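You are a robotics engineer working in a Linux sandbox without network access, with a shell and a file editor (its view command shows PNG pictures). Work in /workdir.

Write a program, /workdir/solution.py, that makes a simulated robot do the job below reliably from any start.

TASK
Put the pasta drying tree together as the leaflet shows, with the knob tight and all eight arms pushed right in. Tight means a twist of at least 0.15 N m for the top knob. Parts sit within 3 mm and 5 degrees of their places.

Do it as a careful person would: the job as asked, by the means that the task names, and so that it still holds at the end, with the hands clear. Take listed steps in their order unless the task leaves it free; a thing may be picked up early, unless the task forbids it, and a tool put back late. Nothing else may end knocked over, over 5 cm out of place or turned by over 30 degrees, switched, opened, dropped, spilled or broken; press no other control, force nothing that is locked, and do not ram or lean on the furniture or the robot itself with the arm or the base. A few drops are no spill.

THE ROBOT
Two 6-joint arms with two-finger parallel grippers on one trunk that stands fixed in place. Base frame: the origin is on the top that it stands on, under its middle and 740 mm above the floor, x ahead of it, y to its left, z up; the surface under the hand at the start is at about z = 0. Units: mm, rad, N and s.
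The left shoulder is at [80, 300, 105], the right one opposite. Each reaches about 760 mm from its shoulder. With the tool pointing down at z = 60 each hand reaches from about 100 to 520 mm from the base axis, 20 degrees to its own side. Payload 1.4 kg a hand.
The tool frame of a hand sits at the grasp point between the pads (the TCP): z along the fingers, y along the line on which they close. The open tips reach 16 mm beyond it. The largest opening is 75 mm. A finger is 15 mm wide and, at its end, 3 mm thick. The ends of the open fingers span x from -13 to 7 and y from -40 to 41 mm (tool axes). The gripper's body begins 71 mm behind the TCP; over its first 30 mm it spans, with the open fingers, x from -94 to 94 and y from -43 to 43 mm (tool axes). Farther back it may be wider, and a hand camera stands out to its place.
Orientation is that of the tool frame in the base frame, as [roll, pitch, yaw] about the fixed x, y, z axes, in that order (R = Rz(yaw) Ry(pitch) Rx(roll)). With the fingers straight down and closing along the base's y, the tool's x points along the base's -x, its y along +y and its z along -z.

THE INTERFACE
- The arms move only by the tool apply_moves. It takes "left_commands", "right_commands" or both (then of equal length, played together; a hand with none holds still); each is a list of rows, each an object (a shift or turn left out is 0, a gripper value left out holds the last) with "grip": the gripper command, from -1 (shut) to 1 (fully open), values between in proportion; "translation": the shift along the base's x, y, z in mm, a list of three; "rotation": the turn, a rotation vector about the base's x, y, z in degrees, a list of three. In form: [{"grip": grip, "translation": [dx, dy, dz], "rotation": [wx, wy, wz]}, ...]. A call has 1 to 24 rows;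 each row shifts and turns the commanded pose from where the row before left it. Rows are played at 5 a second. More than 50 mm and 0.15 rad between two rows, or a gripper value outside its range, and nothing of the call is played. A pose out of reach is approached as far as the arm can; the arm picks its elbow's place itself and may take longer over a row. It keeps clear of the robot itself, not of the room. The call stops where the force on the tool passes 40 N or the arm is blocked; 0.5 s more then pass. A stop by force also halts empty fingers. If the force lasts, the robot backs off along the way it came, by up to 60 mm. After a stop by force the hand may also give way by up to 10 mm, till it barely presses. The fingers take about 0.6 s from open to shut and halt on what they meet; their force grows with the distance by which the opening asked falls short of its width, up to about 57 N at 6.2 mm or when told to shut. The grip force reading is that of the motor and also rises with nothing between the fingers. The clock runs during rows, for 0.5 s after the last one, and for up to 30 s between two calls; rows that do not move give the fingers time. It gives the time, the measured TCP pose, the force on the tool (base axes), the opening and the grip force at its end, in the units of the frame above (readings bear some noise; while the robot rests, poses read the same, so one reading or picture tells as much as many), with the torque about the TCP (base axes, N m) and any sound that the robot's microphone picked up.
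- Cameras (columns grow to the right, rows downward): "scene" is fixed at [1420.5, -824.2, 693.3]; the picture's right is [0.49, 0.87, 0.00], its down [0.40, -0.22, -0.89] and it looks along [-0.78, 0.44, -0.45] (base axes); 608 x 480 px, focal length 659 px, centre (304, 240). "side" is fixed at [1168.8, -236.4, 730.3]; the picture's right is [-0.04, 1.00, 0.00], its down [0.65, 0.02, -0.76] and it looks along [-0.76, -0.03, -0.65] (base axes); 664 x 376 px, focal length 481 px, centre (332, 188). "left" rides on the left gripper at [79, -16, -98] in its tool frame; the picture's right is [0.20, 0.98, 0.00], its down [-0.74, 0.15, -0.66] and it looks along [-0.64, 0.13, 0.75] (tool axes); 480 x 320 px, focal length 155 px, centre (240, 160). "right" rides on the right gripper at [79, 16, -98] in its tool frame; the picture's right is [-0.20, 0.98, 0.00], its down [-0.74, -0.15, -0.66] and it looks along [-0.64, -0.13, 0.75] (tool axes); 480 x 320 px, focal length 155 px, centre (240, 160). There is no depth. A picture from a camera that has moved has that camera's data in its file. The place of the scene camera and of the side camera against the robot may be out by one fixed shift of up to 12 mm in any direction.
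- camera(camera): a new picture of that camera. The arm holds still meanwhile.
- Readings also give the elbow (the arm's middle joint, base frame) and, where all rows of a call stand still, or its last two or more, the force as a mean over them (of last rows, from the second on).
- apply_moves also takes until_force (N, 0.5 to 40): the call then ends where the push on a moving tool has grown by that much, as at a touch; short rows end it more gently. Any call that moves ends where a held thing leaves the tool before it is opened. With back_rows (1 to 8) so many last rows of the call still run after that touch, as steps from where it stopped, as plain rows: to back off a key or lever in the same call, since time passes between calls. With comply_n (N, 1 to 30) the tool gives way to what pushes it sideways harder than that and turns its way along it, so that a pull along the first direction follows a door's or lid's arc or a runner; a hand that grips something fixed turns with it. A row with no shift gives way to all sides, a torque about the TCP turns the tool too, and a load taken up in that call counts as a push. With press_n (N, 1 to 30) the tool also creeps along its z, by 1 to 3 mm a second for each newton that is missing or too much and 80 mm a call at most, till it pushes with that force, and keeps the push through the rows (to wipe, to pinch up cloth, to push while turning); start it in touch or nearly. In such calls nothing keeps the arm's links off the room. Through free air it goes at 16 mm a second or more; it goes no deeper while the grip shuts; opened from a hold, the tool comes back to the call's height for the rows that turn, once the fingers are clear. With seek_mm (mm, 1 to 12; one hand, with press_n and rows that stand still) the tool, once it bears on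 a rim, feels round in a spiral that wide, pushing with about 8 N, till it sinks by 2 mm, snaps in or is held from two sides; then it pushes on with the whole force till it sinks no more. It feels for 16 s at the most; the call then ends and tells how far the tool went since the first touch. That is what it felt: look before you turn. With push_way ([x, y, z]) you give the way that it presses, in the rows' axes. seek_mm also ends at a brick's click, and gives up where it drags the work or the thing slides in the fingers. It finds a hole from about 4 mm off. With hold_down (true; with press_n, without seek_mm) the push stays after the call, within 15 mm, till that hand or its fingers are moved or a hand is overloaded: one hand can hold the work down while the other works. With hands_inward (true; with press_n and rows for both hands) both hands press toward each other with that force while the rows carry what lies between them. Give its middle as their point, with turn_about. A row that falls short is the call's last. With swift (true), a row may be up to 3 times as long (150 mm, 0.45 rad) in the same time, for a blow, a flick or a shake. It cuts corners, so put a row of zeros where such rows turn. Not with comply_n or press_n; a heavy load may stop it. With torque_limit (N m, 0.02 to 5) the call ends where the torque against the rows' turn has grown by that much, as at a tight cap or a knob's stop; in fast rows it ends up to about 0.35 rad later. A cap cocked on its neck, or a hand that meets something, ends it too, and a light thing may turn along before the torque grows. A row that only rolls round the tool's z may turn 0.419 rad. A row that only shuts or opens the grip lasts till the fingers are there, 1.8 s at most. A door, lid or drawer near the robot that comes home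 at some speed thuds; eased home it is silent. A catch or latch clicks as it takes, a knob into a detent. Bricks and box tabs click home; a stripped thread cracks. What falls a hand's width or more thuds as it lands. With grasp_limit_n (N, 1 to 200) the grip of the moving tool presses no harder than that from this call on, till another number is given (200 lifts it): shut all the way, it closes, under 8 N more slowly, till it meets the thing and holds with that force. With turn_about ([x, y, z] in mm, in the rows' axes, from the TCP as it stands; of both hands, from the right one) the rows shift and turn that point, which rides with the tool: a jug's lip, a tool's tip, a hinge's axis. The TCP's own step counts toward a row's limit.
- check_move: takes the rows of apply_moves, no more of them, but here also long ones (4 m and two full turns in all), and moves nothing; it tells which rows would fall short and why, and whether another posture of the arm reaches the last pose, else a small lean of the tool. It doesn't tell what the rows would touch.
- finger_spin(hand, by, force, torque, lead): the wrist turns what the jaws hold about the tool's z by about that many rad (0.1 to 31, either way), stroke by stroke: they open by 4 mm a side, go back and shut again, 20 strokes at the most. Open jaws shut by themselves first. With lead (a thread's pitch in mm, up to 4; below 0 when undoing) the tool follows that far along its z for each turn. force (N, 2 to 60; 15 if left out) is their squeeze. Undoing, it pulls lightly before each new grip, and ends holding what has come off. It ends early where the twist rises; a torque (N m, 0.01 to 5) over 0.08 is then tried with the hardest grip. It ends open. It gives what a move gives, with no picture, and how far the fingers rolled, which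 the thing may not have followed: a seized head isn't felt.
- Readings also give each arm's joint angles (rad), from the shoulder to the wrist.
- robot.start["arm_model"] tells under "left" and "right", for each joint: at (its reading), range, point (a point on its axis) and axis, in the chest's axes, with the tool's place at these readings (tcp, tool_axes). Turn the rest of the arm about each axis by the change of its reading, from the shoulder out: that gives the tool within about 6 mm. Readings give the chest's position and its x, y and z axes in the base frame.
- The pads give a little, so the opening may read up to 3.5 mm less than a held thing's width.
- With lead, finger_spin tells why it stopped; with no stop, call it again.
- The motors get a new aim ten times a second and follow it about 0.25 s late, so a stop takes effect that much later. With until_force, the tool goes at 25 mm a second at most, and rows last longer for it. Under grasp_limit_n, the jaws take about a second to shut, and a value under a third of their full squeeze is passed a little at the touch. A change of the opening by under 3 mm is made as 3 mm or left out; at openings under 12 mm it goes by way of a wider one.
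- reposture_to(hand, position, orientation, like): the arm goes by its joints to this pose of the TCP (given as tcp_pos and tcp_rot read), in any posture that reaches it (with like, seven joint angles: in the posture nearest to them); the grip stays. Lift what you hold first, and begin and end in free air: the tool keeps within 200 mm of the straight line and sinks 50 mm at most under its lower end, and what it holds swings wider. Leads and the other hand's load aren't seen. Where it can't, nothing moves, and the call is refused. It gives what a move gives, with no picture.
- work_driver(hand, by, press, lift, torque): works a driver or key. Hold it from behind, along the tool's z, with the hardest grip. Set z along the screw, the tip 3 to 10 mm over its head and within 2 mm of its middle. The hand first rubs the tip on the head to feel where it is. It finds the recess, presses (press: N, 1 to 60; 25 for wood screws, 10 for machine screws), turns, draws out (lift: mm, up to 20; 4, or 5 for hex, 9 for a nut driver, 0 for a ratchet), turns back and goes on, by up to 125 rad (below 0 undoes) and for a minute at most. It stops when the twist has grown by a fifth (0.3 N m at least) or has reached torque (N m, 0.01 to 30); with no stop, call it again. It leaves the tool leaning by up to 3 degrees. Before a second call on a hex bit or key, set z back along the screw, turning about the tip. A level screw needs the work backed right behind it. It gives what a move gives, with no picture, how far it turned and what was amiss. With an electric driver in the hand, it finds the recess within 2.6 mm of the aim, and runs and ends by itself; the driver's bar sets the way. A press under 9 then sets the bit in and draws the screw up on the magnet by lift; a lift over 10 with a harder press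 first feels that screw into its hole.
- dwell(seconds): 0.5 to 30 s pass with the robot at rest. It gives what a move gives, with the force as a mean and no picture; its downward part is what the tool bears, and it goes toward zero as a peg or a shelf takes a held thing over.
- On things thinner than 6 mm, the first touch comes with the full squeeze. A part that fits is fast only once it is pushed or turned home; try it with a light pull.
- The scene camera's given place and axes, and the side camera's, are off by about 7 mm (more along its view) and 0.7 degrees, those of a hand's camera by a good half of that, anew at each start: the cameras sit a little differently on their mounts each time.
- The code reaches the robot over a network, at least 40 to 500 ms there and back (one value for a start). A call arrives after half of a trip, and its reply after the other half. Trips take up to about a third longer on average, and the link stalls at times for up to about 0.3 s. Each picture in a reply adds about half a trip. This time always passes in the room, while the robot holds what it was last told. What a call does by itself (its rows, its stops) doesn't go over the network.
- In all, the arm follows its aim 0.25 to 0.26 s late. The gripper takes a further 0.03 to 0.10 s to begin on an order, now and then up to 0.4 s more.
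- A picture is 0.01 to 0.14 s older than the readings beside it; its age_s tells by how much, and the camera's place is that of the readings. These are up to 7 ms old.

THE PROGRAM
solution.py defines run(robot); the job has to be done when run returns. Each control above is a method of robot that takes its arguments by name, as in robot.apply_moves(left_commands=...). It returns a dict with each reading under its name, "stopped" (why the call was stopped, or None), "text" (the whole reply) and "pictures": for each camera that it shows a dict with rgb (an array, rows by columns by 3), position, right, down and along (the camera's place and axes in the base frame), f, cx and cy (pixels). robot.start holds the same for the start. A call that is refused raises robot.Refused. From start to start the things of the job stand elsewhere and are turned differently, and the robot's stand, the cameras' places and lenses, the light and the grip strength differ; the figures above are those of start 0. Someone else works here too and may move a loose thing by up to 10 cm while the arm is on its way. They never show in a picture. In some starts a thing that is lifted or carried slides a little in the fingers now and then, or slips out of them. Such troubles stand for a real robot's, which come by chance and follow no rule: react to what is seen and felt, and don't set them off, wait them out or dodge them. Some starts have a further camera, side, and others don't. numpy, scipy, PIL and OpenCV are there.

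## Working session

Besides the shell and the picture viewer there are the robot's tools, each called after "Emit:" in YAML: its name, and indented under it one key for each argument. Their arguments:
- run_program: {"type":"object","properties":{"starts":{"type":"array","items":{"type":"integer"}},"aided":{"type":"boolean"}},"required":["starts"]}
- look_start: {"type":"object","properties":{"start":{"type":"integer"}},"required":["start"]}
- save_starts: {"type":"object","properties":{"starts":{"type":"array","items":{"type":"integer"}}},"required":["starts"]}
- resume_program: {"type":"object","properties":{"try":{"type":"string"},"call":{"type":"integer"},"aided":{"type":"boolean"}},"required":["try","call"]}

Start 0 reads:
time: 0.0
left_tcp_pos: [396.6, 294.9, 118.7]
left_tcp_rot: [-3.131, -0.005, -3.136]
left_ft_force: [-0.5, 0.0, -0.5]
left_moment: [0.01, -0.01, 0.02]
left_gripper_width: 75.0
left_grasp_force: 0.0
left_joint angles: [0.009, 0.429, 0.0, 1.326, 1.389, 1.56, 0.014]
left_elbow: [189.9, 298.9, 345.0]
right_tcp_pos: [186.0, -620.7, 125.3]
right_tcp_rot: [3.14, -0.014, -3.136]
right_ft_force: [-0.2, 0.5, -0.6]
right_moment: [0.02, -0.01, -0.02]
right_gripper_width: 75.0
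right_grasp_force: 0.0
right_joint angles: [-1.079, 0.36, 0.0, 1.4, 1.389, 1.583, -1.082]
right_elbow: [114.0, -400.0, 352.1]
chest position: [0.0, -0.0, 105.0]
chest axes: [[1.0, 0.0, 0.0], [0.0, 1.0, 0.0], [0.0, 0.0, 1.0]]
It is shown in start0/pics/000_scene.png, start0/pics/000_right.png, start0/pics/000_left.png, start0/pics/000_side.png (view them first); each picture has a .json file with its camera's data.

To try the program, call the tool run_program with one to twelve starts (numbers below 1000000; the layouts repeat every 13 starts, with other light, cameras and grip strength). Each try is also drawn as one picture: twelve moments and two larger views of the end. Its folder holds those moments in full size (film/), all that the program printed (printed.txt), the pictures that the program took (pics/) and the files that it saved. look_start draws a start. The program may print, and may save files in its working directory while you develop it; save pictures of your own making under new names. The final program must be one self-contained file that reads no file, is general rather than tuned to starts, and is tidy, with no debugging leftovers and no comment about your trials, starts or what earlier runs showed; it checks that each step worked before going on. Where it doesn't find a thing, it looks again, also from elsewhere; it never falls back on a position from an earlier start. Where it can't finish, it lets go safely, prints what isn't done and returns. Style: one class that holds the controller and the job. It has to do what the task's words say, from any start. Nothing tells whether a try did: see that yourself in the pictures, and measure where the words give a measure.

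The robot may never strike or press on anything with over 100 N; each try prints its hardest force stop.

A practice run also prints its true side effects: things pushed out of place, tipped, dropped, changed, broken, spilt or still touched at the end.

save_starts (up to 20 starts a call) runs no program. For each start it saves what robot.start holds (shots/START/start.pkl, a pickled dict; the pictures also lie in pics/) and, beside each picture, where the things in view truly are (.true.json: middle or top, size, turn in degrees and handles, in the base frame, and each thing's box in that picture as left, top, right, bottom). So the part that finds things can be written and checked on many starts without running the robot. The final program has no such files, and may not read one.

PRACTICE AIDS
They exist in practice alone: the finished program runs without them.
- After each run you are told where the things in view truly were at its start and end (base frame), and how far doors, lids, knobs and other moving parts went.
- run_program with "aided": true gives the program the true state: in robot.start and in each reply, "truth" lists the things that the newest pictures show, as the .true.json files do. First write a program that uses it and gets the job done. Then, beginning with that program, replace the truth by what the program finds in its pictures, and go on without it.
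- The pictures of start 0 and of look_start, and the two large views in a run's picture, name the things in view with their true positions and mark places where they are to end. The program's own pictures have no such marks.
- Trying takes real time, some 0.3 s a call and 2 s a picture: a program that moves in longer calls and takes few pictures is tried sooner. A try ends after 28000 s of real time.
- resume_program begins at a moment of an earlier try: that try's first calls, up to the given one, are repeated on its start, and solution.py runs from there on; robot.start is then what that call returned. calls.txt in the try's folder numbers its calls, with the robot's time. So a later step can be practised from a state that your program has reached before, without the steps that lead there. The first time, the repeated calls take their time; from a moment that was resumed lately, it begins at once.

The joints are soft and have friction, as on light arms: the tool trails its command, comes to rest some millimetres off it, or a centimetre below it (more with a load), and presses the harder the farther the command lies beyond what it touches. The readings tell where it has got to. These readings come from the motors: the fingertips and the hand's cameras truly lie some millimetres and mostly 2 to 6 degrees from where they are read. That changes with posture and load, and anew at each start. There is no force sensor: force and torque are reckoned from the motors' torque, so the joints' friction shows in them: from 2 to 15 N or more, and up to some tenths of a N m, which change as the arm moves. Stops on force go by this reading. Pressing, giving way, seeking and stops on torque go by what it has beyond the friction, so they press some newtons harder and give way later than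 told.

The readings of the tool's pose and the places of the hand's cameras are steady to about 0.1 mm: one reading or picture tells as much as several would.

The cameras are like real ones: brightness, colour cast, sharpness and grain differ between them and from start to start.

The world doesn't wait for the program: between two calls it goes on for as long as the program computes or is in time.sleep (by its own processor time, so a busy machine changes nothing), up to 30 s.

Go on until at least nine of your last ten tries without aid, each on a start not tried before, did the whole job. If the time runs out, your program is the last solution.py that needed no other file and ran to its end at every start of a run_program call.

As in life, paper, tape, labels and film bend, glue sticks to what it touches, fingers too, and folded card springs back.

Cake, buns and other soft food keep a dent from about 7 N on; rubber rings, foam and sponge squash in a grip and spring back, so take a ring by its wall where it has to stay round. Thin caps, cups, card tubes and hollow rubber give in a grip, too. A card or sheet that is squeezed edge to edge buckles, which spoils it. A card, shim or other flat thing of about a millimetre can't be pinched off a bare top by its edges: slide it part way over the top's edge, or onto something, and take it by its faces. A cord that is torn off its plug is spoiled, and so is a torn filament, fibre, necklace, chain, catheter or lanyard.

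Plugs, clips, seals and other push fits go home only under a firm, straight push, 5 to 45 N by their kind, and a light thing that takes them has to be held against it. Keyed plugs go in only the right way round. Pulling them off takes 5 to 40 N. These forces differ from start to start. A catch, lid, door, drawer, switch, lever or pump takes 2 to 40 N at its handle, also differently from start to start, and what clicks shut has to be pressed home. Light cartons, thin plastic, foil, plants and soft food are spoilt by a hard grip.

```bash
cd /workdir; ls -laR . | head -50; cat start0/pics/*.json; nproc; free -g; python3 -V
```

```text
.:
total 16
drwxr-xr-x  4 agent agent 4096 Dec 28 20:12 .
drwxr-xr-x 22 root  root  4096 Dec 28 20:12 ..
drwxr-xr-x  2 agent agent 4096 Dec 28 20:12 pics
drwxr-xr-x  3 agent agent 4096 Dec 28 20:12 start0

./pics:
total 8
drwxr-xr-x 2 agent agent 4096 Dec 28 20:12 .
drwxr-xr-x 4 agent agent 4096 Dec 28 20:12 ..

./start0:
total 12
drwxr-xr-x 3 agent agent 4096 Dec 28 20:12 .
drwxr-xr-x 4 agent agent 4096 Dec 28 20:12 ..
drwxr-xr-x 2 agent agent 4096 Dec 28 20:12 pics

./start0/pics:
total 1368
drwxr-xr-x 2 agent agent   4096 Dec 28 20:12 .
drwxr-xr-x 3 agent agent   4096 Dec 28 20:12 ..
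-rw-r--r-- 1 agent agent    195 Jan  1  1970 000_left.json
-rw-r--r-- 1 agent agent 240228 Jan  1  1970 000_left.png
-rw-r--r-- 1 agent agent    196 Jan  1  1970 000_right.json
-rw-r--r-- 1 agent agent 195072 Jan  1  1970 000_right.png
-rw-r--r-- 1 agent agent    193 Jan  1  1970 000_scene.json
-rw-r--r-- 1 agent agent 510798 Jan  1  1970 000_scene.png
-rw-r--r-- 1 agent agent    196 Jan  1  1970 000_side.json
-rw-r--r-- 1 agent agent 422033 Jan  1  1970 000_side.png
{"position": [318.9, 280.0, 218.0], "right": [-0.2074, 0.9782, -0.008], "down": [0.7414, 0.1625, 0.6511], "along": [0.6383, 0.1291, -0.7589], "f": 154.9, "cx": 240.0, "cy": 160.0, "age_s": 0.041}{"position": [108.0, -605.1, 223.7], "right": [0.1985, 0.9801, 0.0001], "down": [0.7487, -0.1517, 0.6453], "along": [0.6325, -0.128, -0.7638], "f": 154.9, "cx": 240.0, "cy": 160.0, "age_s": 0.032}{"position": [1420.5, -824.2, 693.3], "right": [0.49, 0.8717, 0.0], "down": [0.3958, -0.2225, -0.891], "along": [-0.7767, 0.4366, -0.4541], "f": 659.4, "cx": 304.0, "cy": 240.0, "age_s": 0.027}{"position": [1168.8, -236.4, 730.3], "right": [-0.0374, 0.9993, 0.0], "down": [0.653, 0.0245, -0.7569], "along": [-0.7564, -0.0283, -0.6535], "f": 480.8, "cx": 332.0, "cy": 188.0, "age_s": 0.035}2
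               total        used        free      shared  buff/cache   available
Mem:               3           0           3           0           0           3
Swap:              0           0           0
Python 3.13.15
```

View /workdir/start0/pics/000_scene.png

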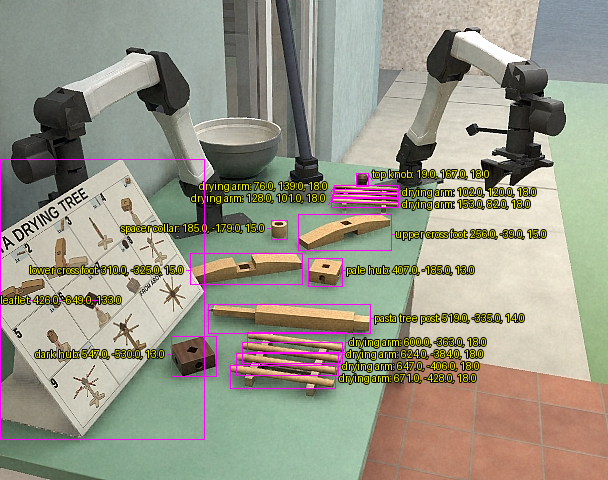

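View /workdir/start0/pics/000_side.png

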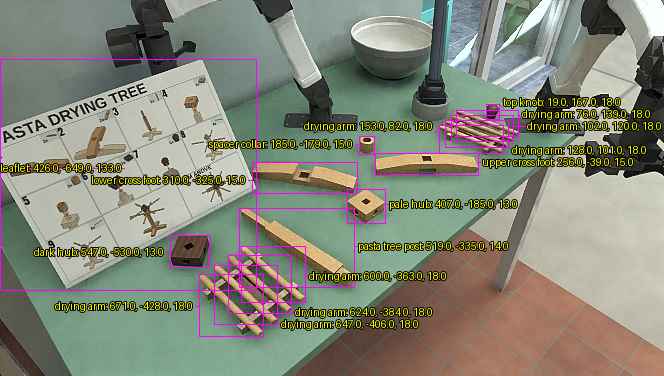

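View /workdir/start0/pics/000_left.png

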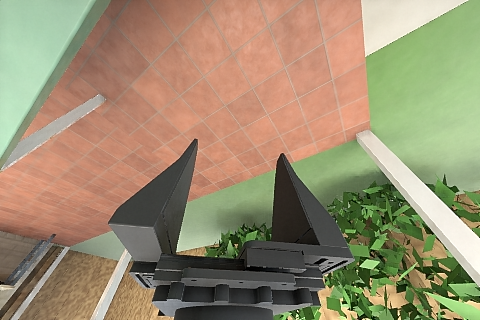

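View /workdir/start0/pics/000_right.png

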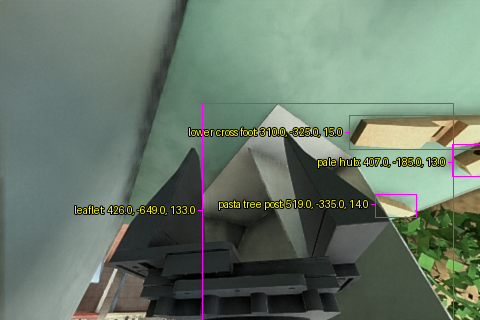

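Emit:
save_starts:
  starts: [0,1,2,3,4,5,6,7,8,9,10,11,12]

```text
shots/0: start.pkl, pics/000_scene.true.json, pics/000_right.true.json, pics/000_left.true.json, pics/000_side.true.json
shots/1: start.pkl, pics/000_scene.true.json, pics/000_right.true.json, pics/000_left.true.json, pics/000_side.true.json
shots/2: start.pkl, pics/000_scene.true.json, pics/000_right.true.json, pics/000_left.true.json, pics/000_side.true.json
shots/3: start.pkl, pics/000_scene.true.json, pics/000_right.true.json, pics/000_left.true.json, pics/000_side.true.json
shots/4: start.pkl, pics/000_scene.true.json, pics/000_right.true.json, pics/000_left.true.json, pics/000_side.true.json
shots/5: start.pkl, pics/000_scene.true.json, pics/000_right.true.json, pics/000_left.true.json, pics/000_side.true.json
shots/6: start.pkl, pics/000_scene.true.json, pics/000_right.true.json, pics/000_left.true.json, pics/000_side.true.json
shots/7: start.pkl, pics/000_scene.true.json, pics/000_right.true.json, pics/000_left.true.json, pics/000_side.true.json
shots/8: start.pkl, pics/000_scene.true.json, pics/000_right.true.json, pics/000_left.true.json, pics/000_side.true.json
shots/9: start.pkl, pics/000_scene.true.json, pics/000_right.true.json, pics/000_left.true.json, pics/000_side.true.json
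shots/10: start.pkl, pics/000_scene.true.json, pics/000_right.true.json, pics/000_left.true.json, pics/000_side.true.json
shots/11: start.pkl, pics/000_scene.true.json, pics/000_right.true.json, pics/000_left.true.json, pics/000_side.true.json
start 12: the simulator could not run this start; take another
```

```bash
cd /workdir; ls -R shots/0 shots/1; cat shots/0/pics/000_scene.true.json; echo; python3 -c "
import pickle
d=pickle.load(open('shots/0/start.pkl','rb'))
for k,v in d.items():
    if k=='pictures':
        for c,p in v.items(): print(c,{a:(b.shape if hasattr(b,'shape') and b.ndim==3 else b) for a,b in p.items()})
    else: print(k,':',v)
"; pip list 2>/dev/null
```

```text
shots/0:
pics
start.pkl

shots/0/pics:
000_left.json
000_left.png
000_left.true.json
000_right.json
000_right.png
000_right.true.json
000_scene.json
000_scene.png
000_scene.true.json
000_side.json
000_side.png
000_side.true.json

shots/1:
pics
start.pkl

shots/1/pics:
000_left.json
000_left.png
000_left.true.json
000_right.json
000_right.png
000_right.true.json
000_scene.json
000_scene.png
000_scene.true.json
000_side.json
000_side.png
000_side.true.json
{"time_s": 0.0, "things": [{"name": "lower cross foot", "centre": [310.0, -325.0, 15.0], "size": [240.0, 40.0, 30.0], "yaw": 78.0, "tilt": 0, "foot_top_z": [0.0, 30.0], "box": [190, 253, 302, 284]}, {"name": "upper cross foot", "centre": [256.0, -39.0, 15.0], "size": [240.0, 40.0, 30.0], "yaw": -86.0, "tilt": 0, "foot_top_z": [0.0, 30.0], "box": [298, 214, 391, 250]}, {"name": "pasta tree post", "centre": [519.0, -335.0, 14.0], "size": [28.0, 28.0, 300.0], "yaw": 142.0, "tilt": 90, "foot_top_z": [0.0, 28.0], "box": [208, 304, 370, 333]}, {"name": "pale hub", "centre": [407.0, -185.0, 13.0], "size": [58.0, 58.0, 26.0], "yaw": -136.0, "tilt":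 0, "foot_top_z": [0.0, 26.0], "box": [308, 258, 342, 286]}, {"name": "drying arm", "centre": [671.0, -428.0, 18.0], "size": [12.0, 12.0, 170.0], "yaw": 138.0, "tilt": 90, "foot_top_z": [11.0, 25.0], "box": [230, 365, 335, 388]}, {"name": "drying arm", "centre": [647.0, -406.0, 18.0], "size": [12.0, 12.0, 170.0], "yaw": 138.0, "tilt": 90, "foot_top_z": [11.0, 25.0], "box": [236, 353, 338, 375]}, {"name": "drying arm", "centre": [624.0, -384.0, 18.0], "size": [12.0, 12.0, 170.0], "yaw": 138.0, "tilt": 90, "foot_top_z": [11.0, 25.0], "box": [242, 342, 342, 363]}, {"name": "drying arm", "centre": [600.0, -363.0, 18.0], "size": [12.0, 12.0, 170.0], "yaw": 138.0, "tilt": 90, "foot_top_z": [11.0, 25.0], "box": [247, 332, 345, 352]}, {"name": "dark hub", "centre": [547.0, -530.0, 13.0], "size": [58.0, 58.0, 26.0], "yaw": -1.0, "tilt": 0, "foot_top_z": [0.0, 26.0], "box": [171, 336, 216, 376]}, {"name": "drying arm", "centre": [153.0, 82.0, 18.0], "size": [12.0, 12.0, 170.0], "yaw": 144.0, "tilt": 90, "foot_top_z": [11.0, 25.0], "box": [331, 198, 398, 207]}, {"name": "drying arm", "centre": [128.0, 101.0, 18.0], "size": [12.0, 12.0, 170.0], "yaw": 144.0, "tilt": 90, "foot_top_z": [11.0, 25.0], "box": [332, 194, 398, 202]}, {"name": "drying arm", "centre": [102.0, 120.0, 18.0], "size": [12.0, 12.0, 170.0], "yaw": 144.0, "tilt": 90, "foot_top_z": [11.0, 25.0], "box": [333, 189, 398, 197]}, {"name": "drying arm", "centre": [76.0, 139.0, 18.0], "size": [12.0, 12.0, 170.0], "yaw": 144.0, "tilt": 90, "foot_top_z": [11.0, 25.0], "box": [334, 185, 398, 192]}, {"name": "spacer collar", "centre": [185.0, -179.0, 15.0], "size": [36.0, 34.0, 30.0], "yaw": -51.0, "tilt": 0, "foot_top_z": [0.0, 30.0], "box": [271, 220, 287, 239]}, {"name": "top knob", "centre": [19.0, 167.0, 18.0], "size": [34.0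, 34.0, 35.0], "yaw": -118.0, "tilt": 0, "foot_top_z": [0.0, 35.0], "box": [356, 173, 368, 186]}, {"name": "leaflet", "centre": [426.0, -649.0, 133.0], "size": [420.0, 193.0, 265.0], "yaw": 134.0, "tilt": 0, "foot_top_z": [0.0, 265.0], "box": [0, 159, 204, 439]}]}
stopped : None
text : time: 0.0
left_tcp_pos: [396.6, 294.9, 118.7]
left_tcp_rot: [-3.131, -0.005, -3.136]
left_ft_force: [-0.5, 0.0, -0.5]
left_moment: [0.01, -0.01, 0.02]
left_gripper_width: 75.0
left_grasp_force: 0.0
left_joint angles: [0.009, 0.429, 0.0, 1.326, 1.389, 1.56, 0.014]
left_elbow: [189.9, 298.9, 345.0]
right_tcp_pos: [186.0, -620.7, 125.3]
right_tcp_rot: [3.14, -0.014, -3.136]
right_ft_force: [-0.2, 0.5, -0.6]
right_moment: [0.02, -0.01, -0.02]
right_gripper_width: 75.0
right_grasp_force: 0.0
right_joint angles: [-1.079, 0.36, 0.0, 1.4, 1.389, 1.583, -1.082]
right_elbow: [114.0, -400.0, 352.1]
chest position: [0.0, -0.0, 105.0]
chest axes: [[1.0, 0.0, 0.0], [0.0, 1.0, 0.0], [0.0, 0.0, 1.0]]
time : 0.0
left_tcp_pos : [396.6, 294.9, 118.7]
left_tcp_rot : [-3.131, -0.005, -3.136]
left_ft_force : [-0.5, 0.0, -0.5]
left_moment : [0.01, -0.01, 0.02]
left_gripper_width : 75.0
left_grasp_force : 0.0
left_joint angles : [0.009, 0.429, 0.0, 1.326, 1.389, 1.56, 0.014]
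left_elbow : [189.9, 298.9, 345.0]
right_tcp_pos : [186.0, -620.7, 125.3]
right_tcp_rot : [3.14, -0.014, -3.136]
right_ft_force : [-0.2, 0.5, -0.6]
right_moment : [0.02, -0.01, -0.02]
right_gripper_width : 75.0
right_grasp_force : 0.0
right_joint angles : [-1.079, 0.36, 0.0, 1.4, 1.389, 1.583, -1.082]
right_elbow : [114.0, -400.0, 352.1]
chest position : [0.0, -0.0, 105.0]
chest axes : [[1.0, 0.0, 0.0], [0.0, 1.0, 0.0], [0.0, 0.0, 1.0]]
scene {'position': array([1420.5, -824.2,  693.3]), 'right': array([0.49  , 0.8717, 0.    ]), 'down': array([ 0.3958, -0.2225, -0.891 ]), 'along': array([-0.7767,  0.4366, -0.4541]), 'f': 659.4, 'cx': 304.0, 'cy': 240.0, 'age_s': 0.027, 'rgb': (480, 608, 3)}
right {'position': array([ 108. , -605.1,  223.7]), 'right': array([1.985e-01, 9.801e-01, 1.000e-04]), 'down': array([ 0.7487, -0.1517,  0.6453]), 'along': array([ 0.6325, -0.128 , -0.7638]), 'f': 154.9, 'cx': 240.0, 'cy': 160.0, 'age_s': 0.032, 'rgb': (320, 480, 3)}
left {'position': array([318.9, 280. , 218. ]), 'right': array([-0.2074,  0.9782, -0.008 ]), 'down': array([0.7414, 0.1625, 0.6511]), 'along': array([ 0.6383,  0.1291, -0.7589]), 'f': 154.9, 'cx': 240.0, 'cy': 160.0, 'age_s': 0.041, 'rgb': (320, 480, 3)}
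side {'position': array([1168.8, -236.4,  730.3]), 'right': array([-0.0374,  0.9993,  0.    ]), 'down': array([ 0.653 ,  0.0245, -0.7569]), 'along': array([-0.7564, -0.0283, -0.6535]), 'f': 480.8, 'cx': 332.0, 'cy': 188.0, 'age_s': 0.035, 'rgb': (376, 664, 3)}
arm_model : {'left': {'at': [0.00873, 0.42987, 0.0, 1.32715, 1.38981, 1.5605, 0.01326], 'range': [[-2.58309, 3.01942], [-1.53589, 2.05949], [0.0, 0.0], [0.03491, 3.05433], [-1.53589, 1.53589], [0.03491, 3.10669], [-2.05949, 2.05949]], 'point': [[60.0, 300.0, -40.9], [80.0, 299.8, 0.0], [80.0, 299.8, 0.0], [190.0, 298.8, 240.0], [441.9, 296.6, 253.6], [481.0, 296.3, 179.4], [441.3, 296.3, 144.3]], 'axis': [[0.0, 0.0, -1.0], [0.0087, 1.0, 0.0], [0.0, 0.0, 0.0], [0.0087, 1.0, 0.0], [0.0087, 1.0, 0.0], [1.0, -0.0087, -0.0053], [0.0054, 0.0103, 0.9999]], 'slides': [False, False, False, False, False, False, False], 'tcp': [396.6, 294.8, 13.6], 'tool_axes': [[-1.0, -0.0045, 0.0054], [-0.0046, 0.9999, -0.0103], [-0.0054, -0.0103, -0.9999]]}, 'right': {'at': [-1.07809, 0.36024, 0.0, 1.39975, 1.38998, 1.58266, -1.08245], 'range': [[-2.58309, 3.01942], [-1.53589, 2.05949], [0.0, 0.0], [0.03491, 3.05433], [-1.53589, 1.53589], [0.03491, 3.10669], [-2.05949, 2.05949]], 'point': [[60.0, -300.0, -40.9], [69.5, -317.6, 0.0], [69.5, -317.6, 0.0], [113.5, -399.6, 247.1], [232.7, -621.6, 259.9], [251.0, -655.8, 185.6], [231.8, -621.0, 150.7]], 'axis': [[0.0, 0.0, 1.0], [0.8811, 0.473, 0.0], [0.0, 0.0, 0.0], [0.8811, 0.473, 0.0], [0.8811, 0.473, 0.0], [-0.473, 0.881, 0.0084], [-0.0144, 0.0018, -0.9999]], 'slides': [False, False, False, False, False, False, False], 'tcp': [186.0, -620.9, 20.3], 'tool_axes': [[-0.9999, -0.0045, 0.0144], [-0.0045, 1.0, 0.0018], [-0.0144, 0.0018, -0.9999]]}}
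```

```bash
cd /workdir; python3 -c "
import numpy, scipy, cv2, PIL; print(numpy.__version__, scipy.__version__, cv2.__version__, PIL.__version__)
"; python3 -c "import matplotlib" ; python3 -c "import torch"; which gcc g++ cc; mkdir -p tmp; cat > tools_sheet.py <<'E'
import pickle, numpy as np, cv2, json, glob
from PIL import Image
for grp in range(3):
    rows=[]
    for s in range(grp*4,grp*4+4):
        d=pickle.load(open(f'shots/{s}/start.pkl','rb'))
        P=d['pictures']
        print(s,{k:(v['rgb'].shape,round(v['f']),np.round(v['position']).tolist()) for k,v in P.items()}, d['left_tcp_pos'], d['right_tcp_pos'])
        im=np.zeros((540,1500,3),np.uint8)
        a=P['scene']['rgb']; im[:min(540,a.shape[0]),:a.shape[1]]=a[:540]
        if 'side' in P:
            a=P['side']['rgb']; im[:min(540,a.shape[0]),760:760+min(740,a.shape[1])]=a[:540,:740]
        cv2.putText(im,str(s),(10,30),0,1,(255,0,0),2)
        rows.append(im)
    Image.fromarray(np.vstack(rows[:2])).save(f'tmp/lay{grp}a.png')
    Image.fromarray(np.vstack(rows[2:])).save(f'tmp/lay{grp}b.png')
E
python3 tools_sheet.py
```

```text
2.3.5 1.16.1 4.12.0 12.3.0
0 {'scene': ((480, 608, 3), 659, [1420.0, -824.0, 693.0]), 'right': ((320, 480, 3), 155, [108.0, -605.0, 224.0]), 'left': ((320, 480, 3), 155, [319.0, 280.0, 218.0]), 'side': ((376, 664, 3), 481, [1169.0, -236.0, 730.0])} [396.6, 294.9, 118.7] [186.0, -620.7, 125.3]
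1 {'scene': ((480, 608, 3), 465, [1368.0, -100.0, 515.0]), 'right': ((320, 480, 3), 155, [320.0, -279.0, 224.0]), 'left': ((320, 480, 3), 155, [319.0, 278.0, 220.0]), 'side': ((376, 664, 3), 516, [1796.0, -561.0, 1207.0])} [397.8, 294.8, 120.4] [397.6, -293.7, 126.5]
2 {'scene': ((480, 608, 3), 459, [1392.0, -145.0, 382.0]), 'right': ((320, 480, 3), 155, [320.0, -279.0, 223.0]), 'left': ((320, 480, 3), 155, [319.0, 280.0, 216.0]), 'side': ((376, 664, 3), 458, [1080.0, -336.0, 920.0])} [397.0, 294.3, 117.1] [398.2, -295.0, 125.0]
3 {'scene': ((480, 608, 3), 659, [1479.0, -947.0, 512.0]), 'right': ((320, 480, 3), 155, [323.0, -279.0, 221.0]), 'left': ((320, 480, 3), 155, [319.0, 278.0, 213.0]), 'side': ((376, 664, 3), 516, [1515.0, -316.0, 965.0])} [398.2, 294.4, 113.8] [398.7, -294.2, 124.9]
4 {'scene': ((480, 608, 3), 589, [514.0, -1276.0, 427.0]), 'right': ((320, 480, 3), 155, [321.0, -279.0, 223.0]), 'left': ((320, 480, 3), 155, [319.0, 279.0, 216.0]), 'side': ((376, 664, 3), 516, [900.0, 467.0, 1218.0])} [398.2, 294.5, 117.3] [397.9, -294.7, 124.7]
5 {'scene': ((480, 608, 3), 496, [1309.0, -254.0, 357.0]), 'right': ((320, 480, 3), 155, [320.0, -278.0, 224.0]), 'left': ((320, 480, 3), 155, [321.0, 279.0, 226.0]), 'side': ((376, 664, 3), 516, [1771.0, -660.0, 1008.0])} [398.2, 294.6, 127.2] [398.1, -294.2, 125.6]
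6 {'scene': ((480, 608, 3), 486, [1245.0, -392.0, 526.0]), 'right': ((320, 480, 3), 155, [320.0, -279.0, 223.0]), 'left': ((320, 480, 3), 155, [318.0, 280.0, 216.0]), 'side': ((376, 664, 3), 516, [1872.0, -338.0, 1014.0])} [397.7, 294.9, 117.5] [398.7, -294.6, 124.9]
7 {'scene': ((480, 608, 3), 659, [1657.0, -648.0, 617.0]), 'right': ((320, 480, 3), 155, [321.0, -279.0, 223.0]), 'left': ((320, 480, 3), 155, [319.0, 278.0, 223.0]), 'side': ((376, 664, 3), 490, [1139.0, -379.0, 910.0])} [398.5, 293.9, 124.2] [397.2, -294.3, 124.9]
8 {'scene': ((480, 608, 3), 516, [624.0, -1168.0, 470.0]), 'right': ((320, 480, 3), 155, [322.0, -279.0, 222.0]), 'left': ((320, 480, 3), 155, [318.0, 278.0, 212.0]), 'side': ((376, 664, 3), 516, [1002.0, -932.0, 1113.0])} [397.0, 293.6, 113.3] [398.8, -294.8, 124.1]
9 {'scene': ((480, 608, 3), 659, [644.0, -1573.0, 616.0]), 'right': ((320, 480, 3), 155, [320.0, -278.0, 224.0]), 'left': ((320, 480, 3), 155, [319.0, 278.0, 216.0]), 'side': ((376, 664, 3), 516, [770.0, -930.0, 1342.0])} [396.9, 294.2, 117.0] [397.7, -294.3, 125.0]
10 {'scene': ((480, 608, 3), 659, [1545.0, -628.0, 499.0]), 'right': ((320, 480, 3), 155, [48.0, -526.0, 218.0]), 'left': ((320, 480, 3), 155, [319.0, 280.0, 216.0]), 'side': ((376, 664, 3), 516, [1692.0, -428.0, 1231.0])} [397.9, 295.2, 117.8] [127.8, -542.9, 121.5]
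11 {'scene': ((480, 608, 3), 486, [1386.0, -223.0, 479.0]), 'right': ((320, 480, 3), 155, [321.0, -278.0, 223.0]), 'left': ((320, 480, 3), 155, [320.0, 278.0, 216.0]), 'side': ((376, 664, 3), 516, [1727.0, -468.0, 1329.0])} [398.0, 293.8, 116.9] [398.4, -294.8, 125.1]Traceback (most recent call last):
  File "<string>", line 1, in <module>
    import matplotlib
ModuleNotFoundError: No module named 'matplotlib'
Traceback (most recent call last):
  File "<string>", line 1, in <module>
    import torch
ModuleNotFoundError: No module named 'torch'
which: no gcc in (/usr/local/sbin:/usr/local/bin:/usr/sbin:/usr/bin:/sbin:/bin)
which: no g++ in (/usr/local/sbin:/usr/local/bin:/usr/sbin:/usr/bin:/sbin:/bin)
which: no cc in (/usr/local/sbin:/usr/local/bin:/usr/sbin:/usr/bin:/sbin:/bin)
```

Emit:
save_starts:
  starts: [25,13,14,15,16,17,18,19,20,21,22,23,24,38]

```text
shots/25: start.pkl, pics/000_scene.true.json, pics/000_right.true.json, pics/000_left.true.json, pics/000_side.true.json
start 13: the simulator could not run this start; take another
shots/14: start.pkl, pics/000_scene.true.json, pics/000_right.true.json, pics/000_left.true.json, pics/000_side.true.json
shots/15: start.pkl, pics/000_scene.true.json, pics/000_right.true.json, pics/000_left.true.json, pics/000_side.true.json
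shots/16: start.pkl, pics/000_scene.true.json, pics/000_right.true.json, pics/000_left.true.json, pics/000_side.true.json
shots/17: start.pkl, pics/000_scene.true.json, pics/000_right.true.json, pics/000_left.true.json, pics/000_side.true.json
shots/18: start.pkl, pics/000_scene.true.json, pics/000_right.true.json, pics/000_left.true.json, pics/000_side.true.json
shots/19: start.pkl, pics/000_scene.true.json, pics/000_right.true.json, pics/000_left.true.json, pics/000_side.true.json
shots/20: start.pkl, pics/000_scene.true.json, pics/000_right.true.json, pics/000_left.true.json, pics/000_side.true.json
shots/21: start.pkl, pics/000_scene.true.json, pics/000_right.true.json, pics/000_left.true.json, pics/000_side.true.json
shots/22: start.pkl, pics/000_scene.true.json, pics/000_right.true.json, pics/000_left.true.json, pics/000_side.true.json
shots/23: start.pkl, pics/000_scene.true.json, pics/000_right.true.json, pics/000_left.true.json, pics/000_side.true.json
shots/24: start.pkl, pics/000_scene.true.json, pics/000_right.true.json, pics/000_left.true.json, pics/000_side.true.json
shots/38: start.pkl, pics/000_scene.true.json, pics/000_right.true.json, pics/000_left.true.json, pics/000_side.true.json
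```

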